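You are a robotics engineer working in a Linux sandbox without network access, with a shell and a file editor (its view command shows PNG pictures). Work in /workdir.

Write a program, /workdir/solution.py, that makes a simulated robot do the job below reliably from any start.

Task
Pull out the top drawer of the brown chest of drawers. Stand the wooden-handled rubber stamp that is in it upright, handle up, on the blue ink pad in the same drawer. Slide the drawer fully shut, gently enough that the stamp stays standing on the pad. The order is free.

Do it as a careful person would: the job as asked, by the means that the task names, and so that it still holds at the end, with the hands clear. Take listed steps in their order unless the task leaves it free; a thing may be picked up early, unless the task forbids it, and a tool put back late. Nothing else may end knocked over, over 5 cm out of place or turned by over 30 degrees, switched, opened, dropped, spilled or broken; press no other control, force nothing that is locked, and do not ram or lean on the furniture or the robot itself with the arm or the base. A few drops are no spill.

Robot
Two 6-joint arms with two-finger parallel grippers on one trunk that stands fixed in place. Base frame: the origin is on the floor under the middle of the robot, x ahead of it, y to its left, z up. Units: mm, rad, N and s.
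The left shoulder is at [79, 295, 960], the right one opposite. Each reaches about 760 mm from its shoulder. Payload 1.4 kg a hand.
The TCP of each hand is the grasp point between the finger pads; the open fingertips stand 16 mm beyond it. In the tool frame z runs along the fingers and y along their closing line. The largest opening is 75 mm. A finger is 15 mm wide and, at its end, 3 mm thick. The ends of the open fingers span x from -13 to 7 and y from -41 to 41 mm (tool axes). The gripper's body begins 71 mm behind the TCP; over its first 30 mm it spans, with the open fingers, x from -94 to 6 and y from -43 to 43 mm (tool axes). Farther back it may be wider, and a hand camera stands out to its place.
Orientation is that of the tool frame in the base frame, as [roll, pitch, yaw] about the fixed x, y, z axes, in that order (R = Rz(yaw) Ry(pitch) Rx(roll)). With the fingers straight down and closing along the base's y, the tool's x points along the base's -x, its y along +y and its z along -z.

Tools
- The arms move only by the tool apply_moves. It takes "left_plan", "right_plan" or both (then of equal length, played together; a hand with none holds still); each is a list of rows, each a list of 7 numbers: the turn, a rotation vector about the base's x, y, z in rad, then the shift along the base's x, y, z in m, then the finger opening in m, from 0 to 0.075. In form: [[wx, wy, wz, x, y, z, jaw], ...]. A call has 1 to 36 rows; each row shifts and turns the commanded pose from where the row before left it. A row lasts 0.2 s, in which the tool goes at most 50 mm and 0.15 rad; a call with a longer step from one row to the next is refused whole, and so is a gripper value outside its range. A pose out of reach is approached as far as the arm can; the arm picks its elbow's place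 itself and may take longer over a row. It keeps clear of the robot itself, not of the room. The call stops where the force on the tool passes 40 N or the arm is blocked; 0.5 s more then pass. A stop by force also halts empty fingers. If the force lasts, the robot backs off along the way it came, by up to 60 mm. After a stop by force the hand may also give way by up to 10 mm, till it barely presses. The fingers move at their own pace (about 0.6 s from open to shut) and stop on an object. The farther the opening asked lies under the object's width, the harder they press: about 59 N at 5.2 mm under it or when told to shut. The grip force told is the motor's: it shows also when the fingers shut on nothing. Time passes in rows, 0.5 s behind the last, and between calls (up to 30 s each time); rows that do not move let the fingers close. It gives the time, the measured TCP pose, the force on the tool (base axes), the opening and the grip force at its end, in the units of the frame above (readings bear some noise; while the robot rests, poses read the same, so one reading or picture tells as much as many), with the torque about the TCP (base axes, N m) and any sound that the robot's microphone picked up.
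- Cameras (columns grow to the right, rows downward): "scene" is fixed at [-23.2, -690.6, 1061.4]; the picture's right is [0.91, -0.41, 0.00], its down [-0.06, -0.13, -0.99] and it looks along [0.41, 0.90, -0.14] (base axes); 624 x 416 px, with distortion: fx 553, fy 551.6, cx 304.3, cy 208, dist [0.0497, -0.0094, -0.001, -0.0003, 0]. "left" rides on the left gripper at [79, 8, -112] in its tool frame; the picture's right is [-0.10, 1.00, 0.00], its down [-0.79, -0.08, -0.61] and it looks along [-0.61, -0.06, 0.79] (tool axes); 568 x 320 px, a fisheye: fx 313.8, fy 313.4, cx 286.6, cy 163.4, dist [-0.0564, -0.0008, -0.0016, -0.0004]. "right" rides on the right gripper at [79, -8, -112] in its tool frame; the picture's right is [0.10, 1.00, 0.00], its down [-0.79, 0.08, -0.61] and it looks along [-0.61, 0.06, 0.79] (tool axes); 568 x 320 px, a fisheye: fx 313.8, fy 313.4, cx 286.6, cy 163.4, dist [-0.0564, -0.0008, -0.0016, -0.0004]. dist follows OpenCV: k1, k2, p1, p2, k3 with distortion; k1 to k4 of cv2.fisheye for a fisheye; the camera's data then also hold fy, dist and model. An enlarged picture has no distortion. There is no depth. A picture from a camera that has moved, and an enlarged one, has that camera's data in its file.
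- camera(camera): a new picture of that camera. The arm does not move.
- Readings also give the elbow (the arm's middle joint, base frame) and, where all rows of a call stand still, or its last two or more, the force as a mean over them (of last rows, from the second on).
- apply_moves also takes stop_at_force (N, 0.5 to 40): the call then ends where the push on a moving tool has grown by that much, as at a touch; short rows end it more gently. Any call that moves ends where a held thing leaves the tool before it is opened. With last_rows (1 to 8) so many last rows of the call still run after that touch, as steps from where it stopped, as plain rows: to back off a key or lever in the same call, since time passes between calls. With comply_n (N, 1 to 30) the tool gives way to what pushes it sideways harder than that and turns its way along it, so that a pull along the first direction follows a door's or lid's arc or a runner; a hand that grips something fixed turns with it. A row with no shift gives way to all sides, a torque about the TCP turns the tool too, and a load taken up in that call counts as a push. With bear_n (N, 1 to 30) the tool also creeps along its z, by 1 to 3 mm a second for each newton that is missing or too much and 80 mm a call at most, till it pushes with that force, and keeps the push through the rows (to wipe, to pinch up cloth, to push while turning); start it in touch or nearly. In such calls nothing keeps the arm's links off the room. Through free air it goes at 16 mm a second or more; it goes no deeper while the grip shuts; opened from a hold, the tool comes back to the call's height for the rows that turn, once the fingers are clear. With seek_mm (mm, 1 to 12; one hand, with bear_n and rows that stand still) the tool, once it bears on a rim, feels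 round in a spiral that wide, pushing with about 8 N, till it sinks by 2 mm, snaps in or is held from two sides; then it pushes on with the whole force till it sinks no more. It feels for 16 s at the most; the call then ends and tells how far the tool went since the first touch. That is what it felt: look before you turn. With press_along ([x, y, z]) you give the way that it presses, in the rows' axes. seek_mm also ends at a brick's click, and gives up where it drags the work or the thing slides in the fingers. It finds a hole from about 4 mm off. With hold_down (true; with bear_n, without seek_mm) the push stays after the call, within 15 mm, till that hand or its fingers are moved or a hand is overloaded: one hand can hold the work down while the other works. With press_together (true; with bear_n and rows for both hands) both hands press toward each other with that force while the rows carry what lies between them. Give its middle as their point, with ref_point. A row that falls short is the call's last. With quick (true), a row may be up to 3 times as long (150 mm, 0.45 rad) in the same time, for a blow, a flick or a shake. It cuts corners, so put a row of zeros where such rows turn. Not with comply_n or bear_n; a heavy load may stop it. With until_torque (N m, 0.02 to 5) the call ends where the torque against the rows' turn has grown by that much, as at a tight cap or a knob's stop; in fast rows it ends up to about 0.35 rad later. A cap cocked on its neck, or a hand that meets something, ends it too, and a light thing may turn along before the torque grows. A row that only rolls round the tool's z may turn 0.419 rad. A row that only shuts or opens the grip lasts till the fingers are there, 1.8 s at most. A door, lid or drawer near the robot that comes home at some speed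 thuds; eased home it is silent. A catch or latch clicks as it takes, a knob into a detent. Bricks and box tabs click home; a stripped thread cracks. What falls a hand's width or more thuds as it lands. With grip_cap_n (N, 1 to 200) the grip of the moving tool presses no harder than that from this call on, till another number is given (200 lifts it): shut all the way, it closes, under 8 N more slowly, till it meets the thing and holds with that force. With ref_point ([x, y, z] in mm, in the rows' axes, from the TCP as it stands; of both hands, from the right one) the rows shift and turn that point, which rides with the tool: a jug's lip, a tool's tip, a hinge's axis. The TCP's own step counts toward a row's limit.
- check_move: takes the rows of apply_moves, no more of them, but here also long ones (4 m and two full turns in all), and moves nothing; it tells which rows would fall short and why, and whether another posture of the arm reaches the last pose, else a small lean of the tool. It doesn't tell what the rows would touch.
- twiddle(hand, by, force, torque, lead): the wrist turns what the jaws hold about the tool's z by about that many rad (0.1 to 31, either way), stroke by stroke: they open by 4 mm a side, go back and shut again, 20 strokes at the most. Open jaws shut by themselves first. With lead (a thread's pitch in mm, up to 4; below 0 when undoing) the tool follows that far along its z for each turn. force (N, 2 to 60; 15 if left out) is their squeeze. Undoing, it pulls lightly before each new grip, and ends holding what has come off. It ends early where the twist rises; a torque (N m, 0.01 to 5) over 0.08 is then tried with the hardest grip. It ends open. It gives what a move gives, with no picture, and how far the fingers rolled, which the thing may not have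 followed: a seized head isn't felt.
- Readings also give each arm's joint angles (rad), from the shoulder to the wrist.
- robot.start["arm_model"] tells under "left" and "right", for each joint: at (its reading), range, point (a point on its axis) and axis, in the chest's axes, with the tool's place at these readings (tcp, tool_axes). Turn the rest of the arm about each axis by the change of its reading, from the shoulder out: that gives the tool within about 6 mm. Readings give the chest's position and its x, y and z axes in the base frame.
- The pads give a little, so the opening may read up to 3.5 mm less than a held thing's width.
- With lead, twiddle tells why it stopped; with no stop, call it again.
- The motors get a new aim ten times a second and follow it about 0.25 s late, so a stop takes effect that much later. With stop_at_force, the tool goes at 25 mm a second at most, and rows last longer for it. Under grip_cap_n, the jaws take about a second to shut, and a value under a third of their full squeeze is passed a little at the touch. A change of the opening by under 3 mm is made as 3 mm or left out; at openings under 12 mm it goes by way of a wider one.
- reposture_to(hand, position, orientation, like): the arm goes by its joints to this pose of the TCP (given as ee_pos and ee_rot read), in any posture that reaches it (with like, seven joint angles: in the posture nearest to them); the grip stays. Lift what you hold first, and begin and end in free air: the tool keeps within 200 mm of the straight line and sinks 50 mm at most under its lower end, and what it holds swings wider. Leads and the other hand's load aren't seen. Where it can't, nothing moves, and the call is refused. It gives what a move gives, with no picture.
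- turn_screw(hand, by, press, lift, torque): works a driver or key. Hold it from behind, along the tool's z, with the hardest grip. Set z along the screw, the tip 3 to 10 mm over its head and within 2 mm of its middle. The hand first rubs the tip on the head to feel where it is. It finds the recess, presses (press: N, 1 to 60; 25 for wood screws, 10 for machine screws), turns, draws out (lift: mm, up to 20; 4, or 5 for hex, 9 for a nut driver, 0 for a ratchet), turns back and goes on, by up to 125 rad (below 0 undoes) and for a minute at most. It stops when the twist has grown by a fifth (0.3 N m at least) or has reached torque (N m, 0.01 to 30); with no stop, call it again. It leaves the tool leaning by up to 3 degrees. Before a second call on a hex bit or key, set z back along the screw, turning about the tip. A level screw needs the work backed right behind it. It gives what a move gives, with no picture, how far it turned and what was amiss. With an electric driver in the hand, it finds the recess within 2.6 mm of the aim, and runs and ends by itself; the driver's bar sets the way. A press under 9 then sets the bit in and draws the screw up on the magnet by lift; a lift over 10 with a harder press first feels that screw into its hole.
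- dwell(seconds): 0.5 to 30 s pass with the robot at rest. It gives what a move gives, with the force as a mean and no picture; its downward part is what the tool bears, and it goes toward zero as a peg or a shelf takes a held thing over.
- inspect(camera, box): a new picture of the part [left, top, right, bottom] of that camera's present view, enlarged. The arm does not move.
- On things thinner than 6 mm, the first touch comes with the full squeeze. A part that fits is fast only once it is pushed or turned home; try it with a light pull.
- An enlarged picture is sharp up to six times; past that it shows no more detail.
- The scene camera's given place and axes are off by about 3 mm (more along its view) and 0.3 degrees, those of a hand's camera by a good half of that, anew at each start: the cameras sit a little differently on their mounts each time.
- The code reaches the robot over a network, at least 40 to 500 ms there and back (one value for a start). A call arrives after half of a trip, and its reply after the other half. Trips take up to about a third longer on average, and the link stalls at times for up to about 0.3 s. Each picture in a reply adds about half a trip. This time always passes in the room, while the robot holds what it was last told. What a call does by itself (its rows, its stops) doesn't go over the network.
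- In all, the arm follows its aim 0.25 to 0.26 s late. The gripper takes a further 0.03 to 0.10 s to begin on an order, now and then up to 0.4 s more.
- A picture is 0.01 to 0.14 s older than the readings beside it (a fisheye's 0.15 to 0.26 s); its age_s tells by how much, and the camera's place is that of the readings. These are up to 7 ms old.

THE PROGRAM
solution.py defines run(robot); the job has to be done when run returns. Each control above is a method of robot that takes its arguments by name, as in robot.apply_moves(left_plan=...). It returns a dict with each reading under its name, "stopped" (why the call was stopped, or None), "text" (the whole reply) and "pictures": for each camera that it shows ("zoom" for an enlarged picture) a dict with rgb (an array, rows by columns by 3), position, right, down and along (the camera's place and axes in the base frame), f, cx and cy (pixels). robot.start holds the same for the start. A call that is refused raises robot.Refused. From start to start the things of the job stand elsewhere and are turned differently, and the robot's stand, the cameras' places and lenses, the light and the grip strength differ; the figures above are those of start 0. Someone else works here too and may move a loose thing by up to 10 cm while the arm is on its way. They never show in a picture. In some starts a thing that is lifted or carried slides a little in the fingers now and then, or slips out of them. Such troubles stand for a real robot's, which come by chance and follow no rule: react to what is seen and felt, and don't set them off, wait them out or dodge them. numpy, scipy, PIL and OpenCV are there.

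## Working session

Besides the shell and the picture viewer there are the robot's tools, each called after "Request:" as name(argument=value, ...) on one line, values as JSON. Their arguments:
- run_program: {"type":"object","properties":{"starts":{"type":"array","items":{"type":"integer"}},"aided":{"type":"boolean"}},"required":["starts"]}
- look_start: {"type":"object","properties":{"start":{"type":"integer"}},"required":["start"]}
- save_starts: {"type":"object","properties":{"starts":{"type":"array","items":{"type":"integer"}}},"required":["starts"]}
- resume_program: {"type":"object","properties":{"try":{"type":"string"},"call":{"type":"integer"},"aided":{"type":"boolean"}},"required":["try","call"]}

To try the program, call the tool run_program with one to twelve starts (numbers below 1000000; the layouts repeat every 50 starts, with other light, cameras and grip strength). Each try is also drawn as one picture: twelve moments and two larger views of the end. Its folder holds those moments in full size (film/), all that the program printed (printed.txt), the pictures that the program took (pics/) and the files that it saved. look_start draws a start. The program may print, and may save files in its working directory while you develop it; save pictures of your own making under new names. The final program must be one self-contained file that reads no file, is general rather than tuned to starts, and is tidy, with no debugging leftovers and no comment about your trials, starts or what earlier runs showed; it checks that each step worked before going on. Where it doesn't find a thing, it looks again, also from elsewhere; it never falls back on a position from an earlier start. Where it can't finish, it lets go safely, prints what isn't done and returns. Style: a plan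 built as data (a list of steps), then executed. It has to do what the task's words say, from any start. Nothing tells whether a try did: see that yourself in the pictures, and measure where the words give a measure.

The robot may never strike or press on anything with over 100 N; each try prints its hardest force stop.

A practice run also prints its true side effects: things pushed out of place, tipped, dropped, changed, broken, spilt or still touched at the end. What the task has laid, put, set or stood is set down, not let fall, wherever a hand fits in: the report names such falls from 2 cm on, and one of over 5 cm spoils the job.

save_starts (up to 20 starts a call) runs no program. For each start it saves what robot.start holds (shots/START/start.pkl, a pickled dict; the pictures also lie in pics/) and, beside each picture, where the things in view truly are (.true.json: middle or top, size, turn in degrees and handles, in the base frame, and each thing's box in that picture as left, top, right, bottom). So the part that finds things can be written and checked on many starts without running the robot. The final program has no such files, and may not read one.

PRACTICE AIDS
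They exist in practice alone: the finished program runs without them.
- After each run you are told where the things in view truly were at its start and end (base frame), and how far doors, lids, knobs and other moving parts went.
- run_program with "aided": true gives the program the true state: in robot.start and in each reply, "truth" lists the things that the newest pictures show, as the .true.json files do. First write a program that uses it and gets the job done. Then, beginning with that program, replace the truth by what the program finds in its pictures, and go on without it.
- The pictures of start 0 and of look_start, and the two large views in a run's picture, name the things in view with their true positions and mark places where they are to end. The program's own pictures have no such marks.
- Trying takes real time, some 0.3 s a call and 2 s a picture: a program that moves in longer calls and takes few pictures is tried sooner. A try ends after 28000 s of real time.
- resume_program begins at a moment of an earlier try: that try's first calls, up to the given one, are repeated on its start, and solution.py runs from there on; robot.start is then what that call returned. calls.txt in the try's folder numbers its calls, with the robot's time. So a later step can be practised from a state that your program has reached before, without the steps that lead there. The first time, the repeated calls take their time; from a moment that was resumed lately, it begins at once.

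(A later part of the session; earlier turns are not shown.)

```bash
cd /workdir/dev; ls; cat build.sh; wc -l p*.py dbg1.py; cat p1_core.py
```

```text
base.py
build.sh
camlib.py
data.py
dbg0.py
dbg1.py
e1.py
e2.py
e3.py
e4.py
e5.py
e6.py
e7.py
ed.py
kin.py
knob.py
knobdata.pkl
kv.pkl
lay.py
layouts.json
layouts2.json
lib.py
mont.py
old2_p3.py
old3_p1.py
old3_p3.py
old_p1.py
old_p2b.py
old_p3.py
p1_core.py
p2_view.py
p2a_chest.py
p2b_stub.py
p2b_things.py
p2b_try.py
p3_job.py
plan.py
quiet.py
t1.py
t10.py
t11.py
t12.py
t13.py
t14.py
t15.py
t16.py
t17.py
t18.py
t19.py
t2.py
t20.py
t21.py
t22.py
t23.py
t24.py
t25.py
t26.py
t27.py
t28.py
t29.py
t3.py
t30.py
t31.py
t32.py
t33.py
t34.py
t35.py
t36.py
t37.py
t38.py
t4.py
t5.py
t6.py
t7.py
t8.py
t9.py
x1.py
x2.py
x3.py
x4.py
x5.py
x6.py
x7.py
cd /workdir/dev; cat p1_core.py p2_view.py p2a_chest.py p2b_things.py p3_job.py dbg1.py "$@" > ../solution.py; python -c "import ast;ast.parse(open('/workdir/solution.py').read())"
  403 p1_core.py
   92 p2_view.py
   94 p2a_chest.py
   37 p2b_stub.py
  293 p2b_things.py
  287 p2b_try.py
  660 p3_job.py
   19 plan.py
   37 dbg1.py
 1922 total
"""Open the top drawer, stand the rubber stamp on the ink pad in it and shut the drawer again.

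Lengths are in mm and angles in rad. The chest's frame has its origin on the floor, midway under
the top knobs of the shut drawer, with u into the chest, v to the left and z up.
"""
from collections import Counter
from contextlib import suppress
from dataclasses import dataclass, replace
from functools import cache
from itertools import combinations, permutations, product

import cv2
import numpy as np
from scipy.optimize import least_squares, minimize
from scipy.sparse.csgraph import shortest_path
from scipy.spatial.transform import Rotation


class Trouble(Exception):
    """A step did not do what it should."""


# ---------------------------------------------------------------- geometry

UP = np.array([0.0, 0.0, 1.0])


def turn(axis, angle):
    """Rotation matrices about axis 0, 1 or 2, for an angle or an array of them."""
    i, j = (axis + 1) % 3, (axis + 2) % 3
    rot = np.zeros(np.shape(angle) + (3, 3))
    rot[..., axis, axis] = 1
    rot[..., i, i] = rot[..., j, j] = np.cos(angle)
    rot[..., j, i], rot[..., i, j] = np.sin(angle), -np.sin(angle)
    return rot


def attitudes(yaws, tilts, leans=(0,)):
    """Tool orientations for all these degrees of yaw, forward tilt and sideways lean."""
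    yaw, tilt, lean = np.radians(list(product(yaws, tilts, leans))).T
    return turn(2, yaw) @ turn(1, np.pi - tilt) @ turn(0, lean)


def rotvec(rot):
    return Rotation.from_matrix(rot).as_rotvec()


def rotmat(vector):
    return Rotation.from_rotvec(vector).as_matrix()


def spins(rots):
    """The rotation vectors that lead from each orientation to the next."""
    return rotvec(rots[1:] @ np.swapaxes(rots[:-1], 1, 2))


def norm(vectors):
    return np.linalg.norm(vectors, axis=-1)


def unit(vectors):
    return vectors / norm(vectors)[..., None]


def half_turns(angle):
    """The angle, less whole half turns."""
    return (angle + np.pi / 2) % np.pi - np.pi / 2


def box_gaps(points, boxes):
    """Distance of each point to the nearest box (x0, x1, y0, y1, z0, z1); below zero inside."""
    gaps = np.full(points.shape[:-1], np.inf)
    for box in np.array(boxes, float).reshape(-1, 6):
        over = np.maximum(box[::2] - points, points - box[1::2])
        gaps = np.minimum(gaps, norm(np.maximum(over, 0)) + np.minimum(over.max(-1), 0))
    return gaps


# ---------------------------------------------------------------- the robot's build

SHOULDERS = {"left": np.array([60.0, 300, 960]), "right": np.array([60.0, -300, 960])}
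OFFSET, UPPER_ARM, FOREARM, FOREARM_BEND, WRIST_LINK = 20.0, 264.0, 252.26, 1.3306, 74.0
TCP_TO_WRIST = np.array([-44.0, 0, -166.3])
FLANGE = turn(1, np.pi / 2)
JOINT_LOW = np.array([-2.0, -1.53, 0.43, -1.53, -1.4, -2.05])
JOINT_HIGH = np.array([2.0, 2.05, 3.05, 1.53, 1.4, 2.05])
JOINT_STIFFNESS = np.array([80, 80, 80, 11, 10, 10]) * 1e3
JOINT_LAG = np.array([3.2, 9, 7, 5, 6.5, 4.5]) / 1e3
PARKED = np.array([0, -0.6, 1.9, 1.35, 0, 0])
STAND = [(-200, 166, -433, 433, 795, 860), (-200, 60, -120, 120, 0, 795),
         (-110, 0, -80, 30, 860, 1800), (0, 125, 240, 360, 860, 1010),
         (0, 125, -360, -240, 860, 1010)]
OPEN = 75.0

# Balls (x, y, z, radius) that cover the tool. A finger's y counts from its inner face.
FINGER_BALLS = np.array([(4, 2, 13, 3), (-6, 2, 13, 3), (3, 3, 0, 4), (-19, 3, 0, 4),
                         (1, 6, -20, 7), (-18, 6, -20, 7), (-36, 6, -20, 7),
                         (-2, 10, -42, 11), (-32, 10, -42, 11), (-64, 10, -42, 11),
                         (-4, 12, -60, 14), (-32, 12, -60, 14), (-60, 12, -60, 14),
                         (-88, 12, -60, 14)], float)
HAND_BALLS = np.array([(x, y, -83, 24) for x in (-80, -45, -10) for y in (-25, 25)]
                      + [(-44, 0, z, 35) for z in (-115, -150, -180)]
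                      + [(10, 0, -120, 15), (35, 0, -120, 15), (58, 0, -120, 15),
                         (85, 0, -120, 29)], float)
ARM_RADIUS = 42.0


def linkage(hand, q):
    """TCP, tool orientation and points along the links for joint angles q."""
    swing, lift, elbow, pitch, side, roll = np.moveaxis(q, -1, 0)
    plane = turn(2, swing)
    fore = lift + elbow - np.pi / 2
    wrist_frame = plane @ turn(1, fore + pitch)
    shoulder = SHOULDERS[hand] + OFFSET * plane[..., 0]
    middle = shoulder + UPPER_ARM * (plane @ turn(1, lift))[..., 2]
    end = middle + FOREARM * (plane @ turn(1, fore + FOREARM_BEND))[..., 2]
    wrist = end + WRIST_LINK * wrist_frame[..., 0]
    rot = wrist_frame @ turn(2, side) @ turn(0, roll) @ FLANGE
    links = [shoulder + (middle - shoulder) * t for t in (0.7, 1)]
    links += [middle + (end - middle) * t for t in (0.25, 0.5, 0.75, 1)]
    links += [end + 40 * wrist_frame[..., 2], wrist + 62 * wrist_frame[..., 2]]
    return wrist - rot @ TCP_TO_WRIST, rot, np.stack(links, -2)


def joints_for(hand, tcp, rot):
    """Joint angles for tool poses; NaN where the arm is too short."""
    x, y, z = np.moveaxis(tcp + rot @ TCP_TO_WRIST - SHOULDERS[hand], -1, 0)
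    swing = np.arctan2(y, x)
    local = turn(2, -swing) @ rot @ FLANGE.T
    pitch = (np.arctan2(-local[..., 2, 0], local[..., 0, 0]) + np.pi / 2) % (2 * np.pi) - np.pi / 2
    out, up = np.hypot(x, y) - OFFSET - WRIST_LINK * np.cos(pitch), z + WRIST_LINK * np.sin(pitch)
    cosine = (out ** 2 + up ** 2 - UPPER_ARM ** 2 - FOREARM ** 2) / (2 * UPPER_ARM * FOREARM)
    bend = np.arccos(np.where(abs(cosine) <= 1, cosine, np.nan))
    lift = np.arctan2(out, up) - np.arctan2(FOREARM * np.sin(bend), UPPER_ARM + FOREARM * cosine)
    elbow = bend + np.pi / 2 - FOREARM_BEND
    return np.stack([swing, lift, elbow, pitch - lift - elbow + np.pi / 2,
                     np.arcsin(np.clip(local[..., 1, 0], -1, 1)),
                     np.arctan2(-local[..., 1, 2], local[..., 1, 1])], -1)


def joint_room(q):
    """How far the nearest joint is from its limit."""
    return np.nan_to_num(np.minimum(q - JOINT_LOW, JOINT_HIGH - q).min(-1), nan=-1)


def spare_reach(q):
    """By how much the elbow could still stretch the arm."""
    return (UPPER_ARM + FOREARM) * (1 - np.cos((q[..., 2] - np.pi / 2 + FOREARM_BEND) / 2))


def arm_balls(hand, q, jaw):
    """Centres and radii of balls that cover the arm and its tool."""
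    tcp, rot, links = linkage(hand, q)
    finger = FINGER_BALLS + [0, jaw / 2, 0, 0]
    tool = np.vstack([finger, finger * [1, -1, 1, 1], HAND_BALLS])
    centres = tcp[..., None, :] + tool[:, :3] @ np.swapaxes(rot, -1, -2)
    return (np.concatenate([centres, links], -2),
            np.r_[tool[:, 3], [ARM_RADIUS] * links.shape[-2]])


def springiness(hand, q, direction):
    """How far the joints (rad) and the TCP (mm) yield per newton along a direction."""
    nudged = linkage(hand, q[..., None, :] + 1e-4 * np.eye(6))[0]
    levers = (nudged - linkage(hand, q)[0][..., None, :]) @ direction / 1e-4
    return levers / JOINT_STIFFNESS, (levers ** 2 / JOINT_STIFFNESS).sum(-1)


# ---------------------------------------------------------------- the chest's build

KNOB_V, KNOB_ROWS, KNOB_SIZE = 201.0, (831.0, 632.0, 419.0, 191.0), 34.0
FACE_U, INNER_U, INNER_V, FLOOR_Z, TRAVEL = 25.0, 58.0, 335.0, 769.0, 343.0
CARCASS = [(12, 560, -405, 405, 926, 950), (25, 560, -400, 400, 0, 740),
           (25, 560, 350, 400, 0, 930), (25, 560, -400, -350, 0, 930)]
SURROUNDINGS = [(35, 560, -405, 405, 950, 1040), (10, 560, -900, -465, 0, 1800)]
DRAWER = [(25, 43, -378, 378, 740, 925), (43, 58, -350, 350, 740, 895),
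          (43, 500, 335, 350, 740, 895), (43, 500, -350, -335, 740, 895),
          (43, 500, -350, 350, 740, FLOOR_Z), (485, 500, -350, 350, 740, 925)]
CONTENTS = (INNER_U, 485, -INNER_V, INNER_V, FLOOR_Z, 852)
KNOBS = [(-8, 25, v - 17, v + 17, KNOB_ROWS[0] - 17, KNOB_ROWS[0] + 17) for v in (KNOB_V, -KNOB_V)]


@dataclass(frozen=True)
class Chest:
    """Where the chest stands and how far its top drawer is out."""
    x: float
    y: float
    yaw: float
    out: float = 0.0

    @property
    def axes(self):
        return turn(2, self.yaw)

    @property
    def inward(self):
        return self.axes[:, 0]

    def to_base(self, points):
        return np.asarray(points, float) @ self.axes.T + [self.x, self.y, 0]

    def from_base(self, points):
        return (points - np.array([self.x, self.y, 0])) @ self.axes

    def drawn_out(self, boxes):
        return [(u0 - self.out, u1 - self.out, *rest) for u0, u1, *rest in boxes]

    def obstacles(self):
        return CARCASS + SURROUNDINGS + self.drawn_out(DRAWER + KNOBS)

    def free_travel(self):
        """How far the drawer can come out and still keep off the robot's stand."""
        front = [(FACE_U, v, 830) for v in np.linspace(-378, 378, 64)]
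        front += [(-8, v + side, 830) for v in (KNOB_V, -KNOB_V) for side in (-17, 17)]
        outs = np.arange(TRAVEL + 1)
        points = self.to_base(front) - outs[:, None, None] * self.inward
        return outs[np.minimum.accumulate(box_gaps(points, STAND).min(1)) > 14].max()


# ---------------------------------------------------------------- moving an arm

def best_way(nodes, room):
    """The way from posture 0 to 1 that is short and roomy, and the least room on it."""
    def toll(rooms):
        return 1 + np.exp((48 - rooms) / 11)

    lengths = norm((nodes[:, None] - nodes) * [2, 2, 2, 1, 1, 0.7])
    costs, least = 0.3 + lengths * toll(np.maximum.outer(*[room(nodes)] * 2)), {}
    while True:
        before, way = shortest_path(costs, indices=1, return_predecessors=True)[1], [0]
        while way[-1] != 1:
            way.append(before[way[-1]])
        legs = set(zip(way, way[1:]))
        if legs <= set(least):
            return way, min(least[leg] for leg in legs)
        for a, b in legs - set(least):
            rooms = room(np.linspace(nodes[a], nodes[b], int(20 * lengths[a, b]) + 3))
            costs[a, b] = costs[b, a] = 0.3 + lengths[a, b] * toll(rooms).mean()
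            least[a, b] = least[b, a] = rooms.min()


class Arm:
    """One arm. `goal` holds the angles that its soft joints should have, `aim` what they were told."""

    def __init__(self, job, hand):
        self.job, self.hand, self.jaw = job, hand, OPEN
        self.goal = self.aim = self.joints
        self.camera = HandView(job.readings["pictures"][hand], *self.pose, OPEN)

    def read(self, name):
        return np.array(self.job.readings[f"{self.hand}_{name}"], float)

    @property
    def pose(self):
        return self.read("ee_pos"), Rotation.from_euler("xyz", self.read("ee_rot")).as_matrix()

    @property
    def joints(self):
        return joints_for(self.hand, *self.pose)

    @property
    def other(self):
        return next(arm for arm in self.job.arms if arm is not self)

    def clearance(self, q, boxes=None, jaw=None):
        """The least gap to the robot's stand and to boxes in the chest's frame."""
        centres, radii = arm_balls(self.hand, q, self.jaw if jaw is None else jaw)
        gaps = box_gaps(centres, STAND)
        if self.job.chest:
            boxes = self.job.obstacles() if boxes is None else boxes
            gaps = np.minimum(gaps, box_gaps(self.job.chest.from_base(centres), boxes))
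        return (gaps - radii).min(-1)

    def gap_to(self, q, other_q):
        """The least gap to the other arm."""
        centres, radii = arm_balls(self.hand, q, OPEN)
        gaps = np.full(centres.shape[:-1], np.inf)
        for centre, radius in zip(*arm_balls(self.other.hand, other_q, OPEN)):
            if radius > 20 or radius < 4:
                gaps = np.minimum(gaps, norm(centres - centre) - radius)
        return (gaps - radii).min(-1)

    def ease(self, tcp, rot, boxes=None, jaw=OPEN):
        """Spare room at tool poses, in mm; joints near their limits count as little room."""
        q = joints_for(self.hand, tcp, rot)
        ok, room = joint_room(q) > 0.03, np.full(q.shape[:-1], -np.inf)
        q = q[ok]
        room[ok] = np.min([250 * joint_room(q) - 12, spare_reach(q) - 5,
                           self.clearance(q, boxes, jaw), self.gap_to(q, PARKED) - 15], 0)
        return room

    def spaced(self, corners, step, spin=0.14):
        """Joint angles on straight lines through the corners, `step` mm and `spin` apart at most."""
        path = [corners[0]]
        for here, there in zip(corners, corners[1:]):
            tcps, rots, _ = linkage(self.hand, np.linspace(here, there, 21))
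            pace = max(norm(np.diff(tcps, axis=0)).max() / step, norm(spins(rots)).max() / spin)
            path += list(np.linspace(here, there, int(20 * pace) + 2)[1:])

    def command(self, aims, step=48, pause=0):
        """Take the aim through these joint angles. Raises Trouble if the arm is stopped."""
        aims = np.clip(aims, JOINT_LOW - 0.02, JOINT_HIGH + 0.02)
        if np.isnan(aims).any():
            raise Trouble(f"the {self.hand} arm does not reach that far")
        tcps, rots, _ = linkage(self.hand, self.spaced([self.aim, *aims], step))
        steps = np.c_[spins(rots), np.diff(tcps, axis=0) / 1e3].tolist() + [[0.0] * 6] * pause
        rows = [row + [self.jaw / 1e3] for row in steps]
        self.aim = aims[-1]
        for first in range(0, len(rows), 36):
            reply = self.job.call("apply_moves", **{f"{self.hand}_plan": rows[first:first + 36]})
            stop = reply["stopped"] or next((key for key in reply if "out of reach" in key), None)
            if stop:
                self.job.call("reposture_to", hand=self.hand, position=self.read("ee_pos").tolist(),
                              orientation=self.read("ee_rot").tolist(),
                              like=self.read("joint angles").tolist())
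                self.goal = self.aim = self.joints
                raise Trouble(f"the {self.hand} arm was stopped ({stop})")

    def trace(self, path):
        """Take the joints along a path, with the aim ahead of each by its friction."""
        sense, aims = np.clip((self.aim - self.joints) / JOINT_LAG, -1, 1), []
        for before, q in zip(path, path[1:]):
            sense = np.clip(sense + (q - before) / 0.002, -1, 1)
            aims.append(q + sense * JOINT_LAG)
        self.goal = path[-1]
        self.command(aims, pause=1)

    def roadmap(self, target):
        """Postures to pass through: the two ends, ways out of them, and random ones around."""
        ends, rng = np.array([self.joints, target]), self.job.rng
        tcps, rots, _ = linkage(self.hand, ends)
        exits = np.vstack([joints_for(self.hand, tcps + up * UP - back * rots[..., 2], rots)
                           for up, back in ((40, 0), (90, 0), (0, 50), (0, 100), (40, 40))])
        others = (rng.choice([*ends, ends.mean(0), PARKED], 500)
                  + rng.normal(size=(500, 6)) * rng.uniform(0.05, 0.45, (500, 1)))
        others = others[joint_room(others) > 0.05]
        return np.vstack([ends, PARKED, exits[joint_room(exits) > 0.03],
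                          others[self.clearance(others) > 25][:70]])

    def route(self, target):
        """Joint waypoints of a way to the target that is about as roomy as its ends, or more."""
        other_q = self.other.joints

        def room(q):
            return np.minimum(self.clearance(q), self.gap_to(q, other_q) - 15)

        for _ in range(4):
            nodes = self.roadmap(target)
            way, least = best_way(nodes, room)
            if least > min(15, *room(nodes[:2])) - 8:
                return [nodes[i] for i in way for _ in range(1 if i < 2 else 2)]
        raise Trouble(f"the {self.hand} arm has no clear way")

    def park(self, swing=0.0):
        parked = PARKED + swing * np.eye(6)[0]
        if abs(self.joints - parked).max() > 0.15:
            self.trace(self.spaced(self.route(parked), 32, 0.11))

    def travel(self, tcp, rot):
        """Go to a pose by any clear way, with the other arm parked."""
        self.other.park()
        self.trace(self.spaced(self.route(joints_for(self.hand, tcp, rot)), 32, 0.11))

    def come_near(self, tcp, rot, least):
        """Go to a place behind this pose, farther than `least` if there is room. Gives the offset."""
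        backs = -np.outer([least + 25, least + 12, least], rot[:, 2])
        back = backs[self.ease(tcp + backs, rot, jaw=self.jaw).clip(None, 20).argmax()]
        self.travel(tcp + back, rot)
        self.settle(3)
        return back

    def glide(self, tcps, rot=None, step=12):
        """Go straight through one or more points, turning evenly to `rot` on the way."""
        start, start_rot = self.pose
        tcps = np.vstack([start, tcps])
        spin = rotvec((linkage(self.hand, self.goal)[1] if rot is None else rot) @ start_rot.T)
        along = np.r_[0, np.cumsum(norm(np.diff(tcps, axis=0)) + 1e-6)]
        share = np.linspace(0, 1, int(max(along[-1] / step, norm(spin) / 0.08)) + 2)
        path = np.transpose([np.interp(share * along[-1], along, column) for column in tcps.T])
        self.trace(joints_for(self.hand, path, rotmat(share[:, None] * spin) @ start_rot))

    def settle(self, tolerance=2.0):
        """Lead the joints on until the tool rests at its goal."""
        for _ in range(3):
            miss, lead = self.goal - self.joints, self.aim - self.joints
            distance = norm(linkage(self.hand, self.goal)[0] - self.pose[0])
            if distance < tolerance:
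                return
            if distance > 25 or abs(lead).max() > 0.12:
                raise Trouble(f"something holds the {self.hand} hand back")
            lead = np.sign(miss) * np.maximum(JOINT_LAG, np.sign(miss) * lead)
            self.command([np.where(abs(miss) > 0.0015, self.goal + lead, self.aim)], pause=1)

    def relax(self):
        """Take the strain out of the joints, so that the tool stays put when it lets go."""
        self.command([self.joints], step=12)
        self.goal = self.joints

    def grip(self, jaw):
        """Move the fingers; gives the opening that they end at."""
        self.jaw = jaw
        self.command([self.aim], pause=1)
        return float(self.read("grip_width"))
```

```bash
cd /workdir/dev; cat p3_job.py | head -420
```

```text
# ---------------------------------------------------------------- the job

CARRY_Z = FLOOR_Z + HEAD_Z + 38
GRASP_JAW, BACK_OFF = 66.0, 55.0
GRASP_TILTS = (-90, *range(-60, 71, 10), 90)
GRASP_TURNS = np.swapaxes(attitudes(range(0, 360, 10), GRASP_TILTS, (-15, 0, 15)), 1, 2)
NEEDED_ROOMS = (10, 2, -6, -14)
SOLE = slab(58, 26, -HEAD_Z)


@dataclass(frozen=True)
class Hold:
    """A way to take the drawer: by which part, and the tool's pose there with the drawer shut."""
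    kind: str
    arm: Arm
    tcp: np.ndarray
    rot: np.ndarray
    drawback: float

    @property
    def width(self):
        return {"rim": INNER_U - FACE_U, "knob": KNOB_SIZE, "face": 0}[self.kind]

    @property
    def back_off(self):
        return {"rim": 72, "knob": 50, "face": 40}[self.kind]

    @property
    def jaw(self):
        return OPEN if self.width else 0.0


@dataclass(frozen=True)
class Move:
    """A way to move the stamp: its pose in the tool frame, where it goes, and the joints' path."""
    arm: Arm
    grasp: Pose
    goal: Pose
    path: np.ndarray


def tool_for(stamp, grasp):
    """The TCP and orientation of a tool that holds the stamp so; either may be many poses."""
    rot = stamp.rot @ np.swapaxes(grasp.rot, -1, -2)
    return stamp.place - rot @ grasp.place, rot


def on_pad(stamp):
    return stamp.place[2] > FLOOR_Z + HEAD_Z + PAD_HEIGHT / 2


def differs(pose, other, distance):
    return norm(pose.place - other.place) > distance or abs(half_turns(norm(rotvec(pose.rot @ other.rot.T)))) > 0.25


class Job:
    """What is known of the scene, and the steps of the job."""

    def __init__(self, robot):
        self.robot, self.readings = robot, robot.start
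        self.rng = np.random.default_rng(0)
        self.chest = self.stamp = self.pad = self.tape = self.held = self.engaged = None
        self.clicked, self.setbacks, self.placings = False, 0, 0
        self.arms = [Arm(self, hand) for hand in SHOULDERS]

    def call(self, name, **arguments):
        try:
            reply = getattr(self.robot, name)(**arguments)
        except self.robot.Refused as refusal:
            raise Trouble(f"the robot refused a call ({refusal})") from refusal
        if "left_ee_pos" in reply:
            self.readings = reply
        self.clicked |= "click" in str(reply.get("heard"))
        return reply

    def whim(self, count=None):
        """Noise on the merits of choices, so that a step is tried another way after a setback."""
        return self.rng.normal(0, min(2 * self.setbacks, 5), count)

    def obstacles(self):
        """What a hand on its way keeps off: the chest, and all that may stand in the drawer."""
        return self.chest.obstacles() + self.chest.drawn_out([CONTENTS])

    def obstacles_inside(self):
        """What a hand at work in the drawer keeps off: the chest and the tape measure."""
        boxes = self.chest.obstacles()
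        if self.tape is not None:
            u, v, _ = self.chest.from_base(self.tape)
            boxes += [(u - a, u + a, v - b, v + b, FLOOR_Z, FLOOR_Z + 68) for a, b in permutations((42, 26))]
        return boxes

    def release(self):
        """Open the hand that is at work and back it off the way its fingers point."""
        (arm, jaw, distance), self.engaged = self.engaged, None
        arm.grip(jaw)
        self.held = None
        tcp, rot = arm.pose
        arm.glide(tcp - distance * rot[:, 2], step=10)

    def let_go(self):
        """Leave things safely after a setback: a stamp that is still in the hand is set down."""
        if self.held and self.held.arm.read("grip_width") > HEAD_SIZE / 2:
            with suppress(Trouble):
                self.set_down(FLOOR_Z)
        if self.engaged:
            with suppress(Trouble):
                self.engaged[0].relax()
            with suppress(Trouble):
                self.release()
        with suppress(Trouble):
            self.withdraw()

    def withdraw(self):
        for arm in sorted(self.arms, key=lambda arm: -abs(arm.joints - PARKED).max()):
            arm.park()

    # ------------------------------------------------------------ the drawer

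    def locate_chest(self):
        """Find the chest from the start, then make sure of it with the arms drawn back."""
        views = [KnobView(View(picture)) for picture in self.robot.start["pictures"].values()]
        chest, support = find_chest(views)
        for swing in (0, -0.5, 0.5):
            self.chest = chest if support > 4.5 else None
            for arm in self.arms:
                arm.park(swing)
            for camera in ("scene", *SHOULDERS):
                views.append(KnobView(View(self.call("camera", camera=camera)["pictures"][camera])))
            chest, support = find_chest(views)
            if support > 6 + len(views) / 2:
                self.chest = chest
                return
        raise Trouble("too few of its knobs are in sight")

    def holds(self, shutting):
        """The drawer can be taken by the rim of its front, pulled by a knob or pushed."""
        chest = self.chest
        for arm in self.arms:
            for v, tilt in product(range(-280, 281, 40), (0, 20)):
                for rot in chest.axes @ attitudes([-90, 90], [tilt]):
                    yield Hold("rim", arm, chest.to_base([(FACE_U + INNER_U) / 2, v, 892]), rot, tilt / 2)
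            for rot in chest.axes @ attitudes([0], [64, 74]):
                if shutting:
                    for v, z in product((-300, -120, -60, 0, 60, 120, 300), (830, 860, 890)):
                        yield Hold("face", arm, chest.to_base([FACE_U - 16, v, z]), rot, -40)
                else:
                    for v in (KNOB_V, -KNOB_V):
                        yield Hold("knob", arm, chest.to_base([2, v, KNOB_ROWS[0] - 2]), rot, 0)

    def best_hold(self, target):
        """The hold that takes the drawer farthest toward `target`, and how far that is."""
        chest, options = self.chest, []
        outs = np.linspace(chest.out, target, 25)
        push = -chest.inward if target else chest.inward
        for hold in self.holds(shutting=not target):
            arm, tcps = hold.arm, hold.tcp - outs[:, None] * chest.inward
            ways_in = tcps - np.outer([0, 0.5, 1], hold.back_off * hold.rot[:, 2])[:, None]
            if arm.ease(ways_in[:, 0], hold.rot, jaw=hold.jaw).min() < (2 if hold.width else -4):
                continue
            room = arm.ease(ways_in, hold.rot, CARCASS + SURROUNDINGS, hold.jaw).min(0)
            q = joints_for(arm.hand, tcps, hold.rot)
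            strained = q + 24 * springiness(arm.hand, q, push)[0]
            count = np.cumprod((room > 5) & (joint_room(strained) > 0)
                               & (arm.clearance(strained, [], hold.width) > -8)).sum()
            if count > 1:
                merit = (abs(outs[count - 1] - chest.out) + min(room[:count].min(), 25)
                         - hold.drawback - 2 * abs(q[0] - arm.joints).max() + self.whim())
                options.append((merit, hold, outs[count - 1]))
        return max(options, key=lambda option: option[0], default=(0, None, chest.out))[1:]

    def knob_offset(self, arm, knob):
        """How far, across the drawer's front, the hand's camera sees the knob from its place."""
        view, inward = self.picture(arm), self.chest.inward
        rays = view.rays(np.vstack([knob_spots(view, (20, 23, 26, 30))[:, :2], (0, 0)]))
        seen = view.place + rays * ((knob - view.place) @ inward / (rays @ inward))[:, None]
        offset = min(seen - knob, key=norm)
        if norm(offset) > 80:
            raise Trouble("the knob is not in sight")
        return offset

    def take_drawer(self, hold):
        """Bring the hand to its hold. Gives the TCP's place with the drawer shut."""
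        arm, drawn = hold.arm, self.chest.out * self.chest.inward
        tcp, inward = hold.tcp - drawn, self.chest.inward
        arm.jaw = hold.jaw
        back = arm.come_near(tcp, hold.rot, hold.back_off)
        if hold.kind == "knob":
            tcp = tcp + self.knob_offset(arm, tcp)
        self.engaged = arm, hold.jaw, hold.back_off
        arm.glide([tcp + 0.8 * back, tcp], step=8)
        if hold.kind == "face":
            return hold.tcp
        short = (tcp - arm.pose[0]) @ inward
        if hold.kind == "knob" and short > 4:
            arm.glide(tcp - (short + 2) * inward, step=8)
        arm.settle(4)
        if abs(arm.grip(0) - hold.width) > 6:
            raise Trouble(f"the fingers missed the drawer's {hold.kind}")
        return arm.pose[0] + drawn

    def slide(self, hold, origin, distance, force):
        """Slide the drawer out (in, below zero), leading the soft joints by a force of that sign.

        Gives the force that it took.
        """
        arm, inward, stop = hold.arm, self.chest.inward, self.chest.out + distance
        outs = np.linspace(self.chest.out, stop, 4)[1:]
        q = joints_for(arm.hand, origin - outs[:, None] * inward, hold.rot)
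        lead, give = springiness(arm.hand, q, -inward)
        try:
            arm.command(q + force * lead, step=8)
        finally:
            self.chest = replace(self.chest, out=(origin - arm.pose[0]) @ inward)
        return force + (stop - self.chest.out) / give[-1]

    def pull(self, arm):
        return arm.read("force") @ self.chest.inward

    def ease_out(self, hold, origin, force):
        """Pull a little harder at a time, until the drawer stays at its stop."""
        enough, sliding = min(force + 8, 34), self.pull(hold.arm)
        while force < enough:
            before = self.chest.out
            if before > TRAVEL + 50:
                raise Trouble("the drawer did not come with the hand")
            force = self.slide(hold, origin, 0, force + 2)
            if self.chest.out - before < 2.5 and self.pull(hold.arm) > sliding + 6:
                return

    def ease_home(self, hold, origin, force):
        """Push a little harder at a time, until the catch has taken and the drawer stays."""
        while force > -36 and self.chest.out > -40:
            before = self.chest.out
            force = self.slide(hold, origin, 0, force - 2)
            if self.clicked and (self.pull(hold.arm) < -24 or before - self.chest.out < 2):
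                return
        raise Trouble("the drawer's catch did not take")

    def move_drawer(self, hold, target):
        """Take hold, slide the drawer to the target in stretches and let go of it."""
        origin = self.take_drawer(hold)
        self.stamp = self.pad = self.tape = None
        sense, stop = 1 if target > max(self.chest.out, 0) else -1, np.clip(target, 22, TRAVEL - 10)
        force = 9.0 * sense
        while sense * (stop - self.chest.out) > 6:
            if abs(force) > 32:
                raise Trouble("the drawer does not slide")
            stretch = min(abs(stop - self.chest.out), 50, 2.5 * (36 - abs(force)))
            force = self.slide(hold, origin, sense * stretch, force)
        if target == 0:
            self.ease_home(hold, origin, force)
        elif target == TRAVEL:
            self.ease_out(hold, origin, force)
        hold.arm.relax()
        measured = (origin - hold.arm.pose[0]) @ self.chest.inward - 3 * sense
        self.chest = replace(self.chest, out=target if target in (0, TRAVEL) else measured)
        self.release()

    def open_drawer(self):
        target = self.chest.free_travel()
        for _ in range(4):
            hold, reach = self.best_hold(target) if self.chest.out < target - 15 else (None, 0)
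            if reach < self.chest.out + 15:
                break
            print('hold', hold.kind, hold.arm.hand, self.chest.from_base(hold.tcp), hold.rot[:, 2], reach)
            self.move_drawer(hold, reach)
        if self.chest.out < TRAVEL / 2:
            raise Trouble("no hand can pull it far enough")

    def shut_drawer(self):
        for _ in range(4):
            hold, reach = self.best_hold(0)
            if hold:
                print('hold', hold.kind, hold.arm.hand, self.chest.from_base(hold.tcp), hold.rot[:, 2], reach)
                self.move_drawer(hold, reach)
                if reach == 0:
                    return
        raise Trouble("no hand can push it home")

    # ------------------------------------------------------------ looking

    def picture(self, arm):
        reply = self.call("camera", camera=arm.hand)
        return HandView(reply["pictures"][arm.hand], *arm.pose, float(arm.read("grip_width")))

    def look(self, arm, stamp=None):
        return Sight(self.picture(arm), self.chest, stamp)

    def in_sight(self, arm, tcps, rots, points):
        """Which of the points the arm's camera would see from each of these tool poses."""
        chest, eyes = self.chest, tcps + rots @ arm.camera.mount
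        lines = (points - eyes[:, None]) @ chest.axes
        ranges = free_range(chest.from_base(eyes)[:, None], unit(lines), chest.obstacles())
        return arm.camera.would_show(tcps, rots, points) & (ranges > norm(lines))

    def face(self, points, aims, distances, worth=1.0, steep=0.0):
        """Take a camera to where it sees the most points. Gives its arm and the points in sight."""
        rots = attitudes(range(-135, 136, 15), (-35, -20, -5, 10, 25, 40))
        lines, options = np.outer(distances, [-0.34, 0, 0.94]), []
        for arm in self.arms:
            tcps = aims[:, None, None] - np.einsum("rij,dj->dri", rots, lines + arm.camera.mount)
            poses = np.broadcast_to(rots, tcps.shape + (3,))
            ok = arm.ease(tcps, poses) > 20
            tcps, poses = tcps[ok], poses[ok]
            shown = self.in_sight(arm, tcps, poses, points)
            effort = abs(joints_for(arm.hand, tcps, poses) - arm.joints).max(-1)
            spans = tcps + poses @ arm.camera.mount - points.mean(0)
            merit = ((shown * worth).mean(-1) * (1 - 0.08 * effort + 0.01 * self.whim(len(tcps)))
                     * (300 * abs(spans[:, 2]) / norm(spans) ** 2) ** steep)
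            options += zip(merit, [arm] * len(merit), tcps, poses, shown)
        if not options:
            raise Trouble("no hand can look there")
        _, arm, tcp, rot, shown = max(options, key=lambda option: option[0])
        arm.jaw = OPEN
        arm.travel(tcp, rot)
        return arm, shown

    def look_closely(self, place):
        middle = np.r_[place[:2], (place[2] + FLOOR_Z) / 2]
        ring = middle + 75 * turn(2, np.arange(12) * np.pi / 6)[..., 0]
        points = np.vstack([ring, (ring + middle) / 2, (ring + 2 * place) / 3])
        return self.look(self.face(points, points[:24:2], (220, 280, 340), steep=0.25)[0])

    def resting(self, stamp):
        """The stamp's pose made level, on the pad if it is over it and else on the drawer's floor."""
        over_felt = self.pad and (abs(self.pad.own(stamp.place)[:2]) < FELT_SIZE / 2).all()
        return STAMP.at_rest(stamp, PAD_HEIGHT if over_felt else 0)

    def survey(self):
        """Look over the drawer from one place after another, and closely at whatever is spotted."""
        chest = self.chest
        cells = chest.to_base([(u - chest.out, v, FLOOR_Z + 20) for v in range(-315, 316, 35)
                               for u in range(80, int(chest.out) + 110, 35)])
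        worth, hints, found, tapes = np.ones(len(cells)), {PAD: [], STAMP: []}, {}, []
        self.stamp = self.pad = None

        def scan(sight):
            place = sight.tape_measure()
            if place is not None:
                tapes.append((norm(place - sight.view.place), *place))
                self.tape = np.array(min(tapes)[1:])
            return sight.everything()

        for count in range(7):
            arm, shown = self.face(cells, cells[::7], (300, 380), worth)
            worth = worth * np.where(shown, 0.1, 1)
            for thing, fit in scan(self.look(arm)).items():
                hints[thing] = sorted(hints[thing] + [fit], key=lambda fit: fit.quality)
            for thing in (PAD, STAMP):
                if count and hints[thing] and thing not in found:
                    fits = scan(self.look_closely(hints[thing].pop().pose.place))
                    print('close', thing.name, {k.name: round(f.quality, 2) for k, f in fits.items()})
                    if thing in fits and fits[thing].quality > 0.75 - 0.04 * count:
                        found[thing] = fits[thing].pose
                        if PAD in fits and fits[PAD].quality > 0.8:
                            found[PAD] = fits[PAD].pose
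            if len(found) == 2:
                self.pad = PAD.at_rest(found[PAD])
                self.stamp = self.resting(found[STAMP])
                return
        raise Trouble(f"the {(PAD if STAMP in found else STAMP).name} is nowhere in sight")

    # ------------------------------------------------------------ planning the stamp's moves

    def grasp_room(self, arm, stamp, grasps):
        """Spare room for taking or leaving the stamp with each of these grasps."""
        tcps, rots = tool_for(stamp, grasps)
        boxes, room = self.obstacles_inside(), np.full(len(tcps), 30.0)
        for shift in (0, (CARRY_Z - stamp.place[2]) * UP, -BACK_OFF * rots[..., 2]):
            ok = room > NEEDED_ROOMS[-1]
            room[ok] = np.minimum(room[ok], arm.ease((tcps + shift)[ok], rots[ok], boxes, GRASP_JAW))
        return room

    def grasps(self, arm, stamp):
        """The grasps that this arm has for the stamp in this pose, and the room for each."""
        grasps = Pose(np.array([-3.0, 0, 2 if stamp.upright else 8]), GRASP_TURNS)
        room = self.grasp_room(arm, stamp, grasps)
        ok = room > max(room.max() - 30, NEEDED_ROOMS[-1])
        return replace(grasps, rot=grasps.rot[ok]), room[ok]

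    def takes(self, arm):
        """The grasps with which this arm can take the stamp, their room and their drawbacks."""
        stamp = self.stamp
        if self.held:
            grasp = self.held.grasp
            return replace(grasp, rot=grasp.rot[None]), np.array([30.0]), np.zeros(1)
        grasps, room = self.grasps(arm, stamp)
        tcps, rots = tool_for(stamp, grasps)
        hidden = 1 - self.in_sight(arm, tcps, rots, stamp.carry(np.outer((0, -20, -45), UP))).mean(-1)
        effort = abs(joints_for(arm.hand, tcps, rots) - arm.joints).max(-1)
        slant, lean = np.degrees(np.arccos(-grasps.rot[:, 2, 2])), abs(grasps.rot[:, 1, 2])
        return grasps, room, (25 * hidden + 2 * effort + 0.15 * slant + 0.3 * (slant - 35).clip(0)
                              + 30 * lean + self.whim(len(tcps)))

    def pad_goals(self):
        """Poses of the stamp on the felt: each with its drawback and the room that is to follow."""
        place = self.pad.place + HEAD_Z * UP
        return [(Pose(place - shift * self.chest.inward, turn(2, self.pad.yaw + askew + flip)),
                 40 * abs(askew) + shift, np.inf)
                for askew, flip, shift in product((0, -0.17, 0.17, -0.34, 0.34), (0, np.pi), (0, 10))]

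    def free_spots(self):
        """Places for the standing stamp's head over the drawer's floor, clear of the other things."""
        chest = self.chest
        spots = chest.to_base([(u - chest.out, v, FLOOR_Z + HEAD_Z) for v in range(-250, 251, 50)
                               for u in range(130, int(chest.out), 45)])
        spots = spots[(abs(self.pad.own(spots)) > [105, 158, np.inf]).any(1)]
        return spots if self.tape is None else spots[norm(spots - self.tape) > 120]

    def floor_goals(self):
        """Poses on the drawer's floor from which the stamp is easier to take to the pad."""
        pad, spots = self.pad, self.free_spots()
        onward = np.full(len(spots), -np.inf)
        for arm in self.arms:
            grasps, room = self.grasps(arm, Pose(pad.place + HEAD_Z * UP, pad.rot))
            best = np.argsort(-room)[:60]
            grasps, room = replace(grasps, rot=grasps.rot[best]), room[best]
            for i, spot in enumerate(spots):
```

```bash
cd /workdir/dev; sed -n 420,700p p3_job.py
```

```text
            for i, spot in enumerate(spots):
                both = np.minimum(room, self.grasp_room(arm, Pose(spot, pad.rot), grasps))
                onward[i] = both.max(initial=onward[i])
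        merit = onward - 0.02 * norm(spots - pad.place)
        return [(Pose(spots[i], turn(2, pad.yaw + askew)), 20 * abs(half_turns(askew)) - merit[i], onward[i])
                for i in np.argsort(-merit)[:6] for askew in np.arange(8) * np.pi / 4]

    def lying_goals(self):
        """Poses in which a fallen stamp lies along the drawer's front, so that a hand can right it."""
        chest, goals = self.chest, []
        if self.stamp.upright:
            return goals
        handle = self.stamp.rot[:, 2]
        middle = chest.to_base([(INNER_U - chest.out) / 2, 0, FLOOR_Z + HEAD_Z])
        for spot, side in product(sorted(self.free_spots(), key=lambda spot: norm(spot - middle))[:5], (-1, 1)):
            rot = turn(2, chest.yaw + side * np.pi / 2 - np.arctan2(handle[1], handle[0])) @ self.stamp.rot
            goals.append((STAMP.at_rest(Pose(spot + 25 * rot[:, 2], rot)), 0.1 * norm(spot - middle), 0))
        return goals

    def carry_path(self, arm, grasp, goal, need):
        """The joints' path for a low carry that keeps the arm and the stamp clear, if there is one."""
        start, boxes = self.stamp, self.obstacles_inside()
        walls = [box for box in boxes if box[5] > FLOOR_Z]
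        here, there = (np.r_[pose.place[:2], CARRY_Z] for pose in (start, goal))
        short = rotvec(goal.rot @ start.rot.T) + 1e-9
        for spin, detour in product((short, short - 2 * np.pi * unit(short)), (0, -50, 50, -100, 100)):
            count = int(max((norm(there - here) + 2 * abs(detour)) / 12, norm(spin) / 0.08)) + 2
            share = np.linspace(0, 1, count)[:, None]
            heads = here + share * (there - here) + np.sin(np.pi * share) * detour * self.chest.inward
            turns = rotmat(share * spin) @ start.rot
            tcps, rots = tool_for(Pose(heads, turns), grasp)
            gaps = box_gaps(self.chest.from_base(heads - 50 * turns[..., 2]), walls)
            rooms = arm.ease(tcps, rots, boxes, HEAD_SIZE)
            if (gaps.min() > min(45, gaps[0] - 1, gaps[-1] - 1)
                    and rooms.min() > min(need, max(rooms[0] - 2, -25))):
                return joints_for(arm.hand, tcps, rots)
        return None

    def best_move(self):
        """The best move onto the pad, else to a better place on the floor; tight ones come last."""
        takes = {arm: self.takes(arm) for arm in ([self.held.arm] if self.held else self.arms)}

        @cache
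        def options(goals):
            found = []
            for (goal, drawback, onward), arm in product(goals(), takes):
                grasps, room, drawbacks = takes[arm]
                room = np.minimum(room, self.grasp_room(arm, goal, grasps))
                merit = room - drawback - drawbacks - 2 * norm(rotvec(goal.rot @ self.stamp.rot.T))
                found += [(merit[i], min(room[i], onward), arm, replace(grasps, rot=grasps.rot[i]), goal)
                          for i in np.flatnonzero(room > NEEDED_ROOMS[-1])]
            return sorted(found, key=lambda option: -option[0])

        kinds = self.pad_goals, self.floor_goals, self.lying_goals
        for need, goals in product(NEEDED_ROOMS[bool(self.held):], kinds):
            for merit, room, arm, grasp, goal in [option for option in options(goals) if option[1] > need][:50]:
                path = self.carry_path(arm, grasp, goal, need)
                if path is not None:
                    print('move', arm.hand, goals.__name__, 'merit', round(merit), 'room', round(room), 'z', tool_for(self.stamp, grasp)[1][:, 2], tool_for(goal, grasp)[1][:, 2], 'lean', round(grasp.rot[1, 2], 2), self.chest.from_base(goal.place), round(np.degrees(half_turns(goal.yaw - self.pad.yaw))))
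                    return Move(arm, grasp, goal, path)
        raise Trouble("no hand can take the stamp to the pad")

    # ------------------------------------------------------------ moving the stamp

    def see_stamp(self, arm, guess, reach):
        """The stamp's pose as this hand's camera has it; the guess, if the drawer hides it."""
        sight = self.look(arm, guess)
        fit = sight.follow(STAMP, guess, reach)
        print('see_stamp', round(fit.match, 2), round(fit.shown, 2), fit.pose.place - guess.place)
        if fit.shown < (0.15 if fit.match > 0.8 else 0.3):
            return guess
        if fit.match < 0.6:
            fit = sight.search(STAMP)
            if not fit or fit.quality < 0.55:
                raise Trouble("the stamp is not where it was")
        return Pose(fit.pose.place, STAMP.at_rest(fit.pose).rot)

    def held_stamp(self):
        tcp, rot = self.held.arm.pose
        return Pose(tcp + rot @ self.held.grasp.place, rot @ self.held.grasp.rot)

    def see_held_stamp(self):
        """Measure anew how the stamp sits in the fingers. Gives the picture."""
        arm = self.held.arm
        if abs(arm.read("grip_width") - HEAD_SIZE) > 8:
            raise Trouble("the stamp slipped from the fingers")
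        (tcp, rot), self.stamp = arm.pose, self.held_stamp()
        sight = self.look(arm, self.stamp)
        fit = sight.in_hand(self.stamp)
        print('held', round(fit.match, 2), round(fit.shown, 2), (fit.pose.place - self.stamp.place) @ rot, np.degrees(rotvec(fit.pose.rot @ self.stamp.rot.T) @ rot))
        if fit.quality > 0.4:
            self.stamp = fit.pose
            self.held = replace(self.held, grasp=Pose((fit.pose.place - tcp) @ rot, rot.T @ fit.pose.rot))
        sight.hide_behind(self.stamp)
        return sight

    def see_pad(self, sight, guess):
        """The pad's pose as this picture has it; the guess, if too little of it is in sight."""
        fit = sight.follow(PAD, guess, 30)
        print('see_pad', round(fit.match, 2), round(fit.shown, 2), fit.pose.place - guess.place)
        if fit.shown < 0.15:
            return guess
        if fit.match < 0.6:
            fit = sight.search(PAD)
            if not fit or fit.match < 0.6:
                raise Trouble("the ink pad is not where it was")
        return PAD.at_rest(fit.pose)

    def take_stamp(self):
        for _ in range(3):
            move, planned = self.best_move(), self.stamp
            arm, (tcp, rot) = move.arm, tool_for(planned, move.grasp)
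            arm.jaw = GRASP_JAW
            arm.come_near(tcp, rot, BACK_OFF)
            seen = self.see_stamp(arm, planned, 45)
            if not differs(seen, planned, 30):
                break
            self.stamp = self.resting(seen)
        self.engaged = arm, GRASP_JAW, BACK_OFF
        tcp = seen.place - rot @ move.grasp.place
        arm.glide(tcp - 40 * rot[:, 2], rot, step=8)
        for _ in range(3):
            arm.glide(tcp, rot, step=8)
            arm.settle()
            expected, seen = seen, self.see_stamp(arm, seen, 15)
            if norm(seen.place - expected.place) > 20:
                raise Trouble("the stamp has moved")
            tcp = seen.place - rot @ move.grasp.place
            if norm(tcp - arm.pose[0]) < 3.5:
                break
        if abs(arm.grip(0) - HEAD_SIZE) > 5:
            raise Trouble("the fingers missed the stamp's head")
        if norm(self.pad.place - seen.place) < 120:
            self.pad = PAD.at_rest(replace(self.pad, place=self.pad.place + seen.place - planned.place))
        tcp, rot = arm.pose
        self.held = replace(move, grasp=Pose(move.grasp.place, rot.T @ seen.rot))
        arm.glide(tcp + (CARRY_Z - planned.place[2]) * UP, step=6)
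        self.see_held_stamp()

    def set_down(self, level):
        """Lower the stamp until it bears on something at about this level."""
        arm = self.held.arm
        place = linkage(arm.hand, arm.goal)[0]
        height = arm.pose[0][2] + level - self.held_stamp().carry(STAMP.points)[:, 2].min() + 4
        while place[2] > height - 30:
            place = place - 5 * UP
            arm.glide(place, step=3)
            if arm.pose[0][2] - place[2] > (4 if place[2] < height + 3 else 8):
                return
        raise Trouble("the stamp did not touch down")

    def peek_at_pad(self):
        """Look at the pad on the way there, if the camera would see little of it from above it."""
        move = self.best_move()
        arm = move.arm
        shown = self.in_sight(arm, *linkage(arm.hand, move.path)[:2], self.pad.carry(PAD.points)).mean(-1)
        stop = (shown + np.linspace(0, 0.4, len(shown))).argmax()
        print('peek', shown[stop], shown[-1], stop, len(shown))
        if on_pad(move.goal) and shown[stop] > shown[-1] + 0.2:
            arm.trace(np.vstack([arm.joints, move.path[:stop + 1]]))
            self.pad = self.see_pad(self.see_held_stamp(), self.pad)

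    def put_stamp(self):
        arm = self.held.arm
        self.peek_at_pad()
        for _ in range(3):
            move = self.best_move()
            before = Pose(*tool_for(move.goal, self.held.grasp))
            arm.trace(np.vstack([arm.joints, move.path]))
            arm.settle(4)
            sight, goal = self.see_held_stamp(), move.goal
            if on_pad(goal):
                expected, self.pad = self.pad, self.see_pad(sight, self.pad)
                goal = replace(goal, place=goal.place + self.pad.place - expected.place)
            tool = Pose(*tool_for(goal, self.held.grasp))
            if not differs(tool, before, 20):
                break
        arm.glide(tool.place + (CARRY_Z - goal.place[2]) * UP, tool.rot, step=4)
        arm.settle()
        self.set_down(FLOOR_Z + PAD_HEIGHT * on_pad(goal))
        arm.relax()
        self.stamp = goal
        self.release()

    def check_stamp(self):
        """Look from above whether the stamp is upright, with its sole on the felt."""
        if not on_pad(self.stamp):
            raise Trouble("the stamp had to be set down on the way")
        self.placings += 1
        sight = self.look_closely(self.stamp.place)
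        fit = sight.follow(STAMP, self.stamp, 45)
        print('check', round(fit.match, 2), round(fit.shown, 2), round(fit.oddity, 1), fit.pose.place - self.stamp.place, np.degrees(fit.pose.rot[:2, 2]))
        if fit.match < 0.6 or fit.shown < 0.3 or fit.pose.rot[2, 2] < 0.97:
            raise Trouble("the stamp does not stand where it was put")
        sight.hide_behind(fit.pose)
        pad = self.see_pad(sight, PAD.at_rest(replace(self.pad, place=self.pad.place + fit.pose.place - self.stamp.place)))
        sole = fit.pose.carry(SOLE)
        print('RESULT', pad.own(sole.mean(0)), (abs(pad.own(sole)[:, :2]) - FELT_SIZE / 2).max())
        if (abs(pad.own(sole)[:, :2]) - FELT_SIZE / 2).max() > 3 * self.placings:
            raise Trouble("the stamp overhangs the felt")
        self.clicked = False


@dataclass(frozen=True)
class Step:
    """A step of the plan; after a setback the plan goes on from `back` steps before it."""
    what: str
    action: object
    tries: int
    back: int = 0


PLAN = [
    Step("find the chest of drawers", Job.locate_chest, tries=2),
    Step("pull out the top drawer", Job.open_drawer, tries=4),
    Step("find the stamp and the ink pad", Job.survey, tries=3),
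    Step("pick up the stamp", Job.take_stamp, tries=5, back=1),
    Step("stand the stamp on the pad", Job.put_stamp, tries=4, back=2),
    Step("see that the stamp stands on the felt", Job.check_stamp, tries=5, back=3),
    Step("slide the drawer shut", Job.shut_drawer, tries=4),
    Step("take the hands clear", Job.withdraw, tries=2),
]


def run(robot):
    job, failures, index = Job(robot), Counter(), 0
    while index < len(PLAN):
        step = PLAN[index]
        try:
            step.action(job)
            index += 1
        except Trouble as trouble:
            print(f"Could not {step.what}: {trouble}.")
            job.let_go()
            job.setbacks += 1
            failures[step] += 1
            if failures[step] == step.tries:
                print("Not done:", "; ".join(step.what for step in PLAN[index - step.back:]))
                return
            index -= step.back
    print("The stamp stands on the ink pad and the drawer is shut.")
```

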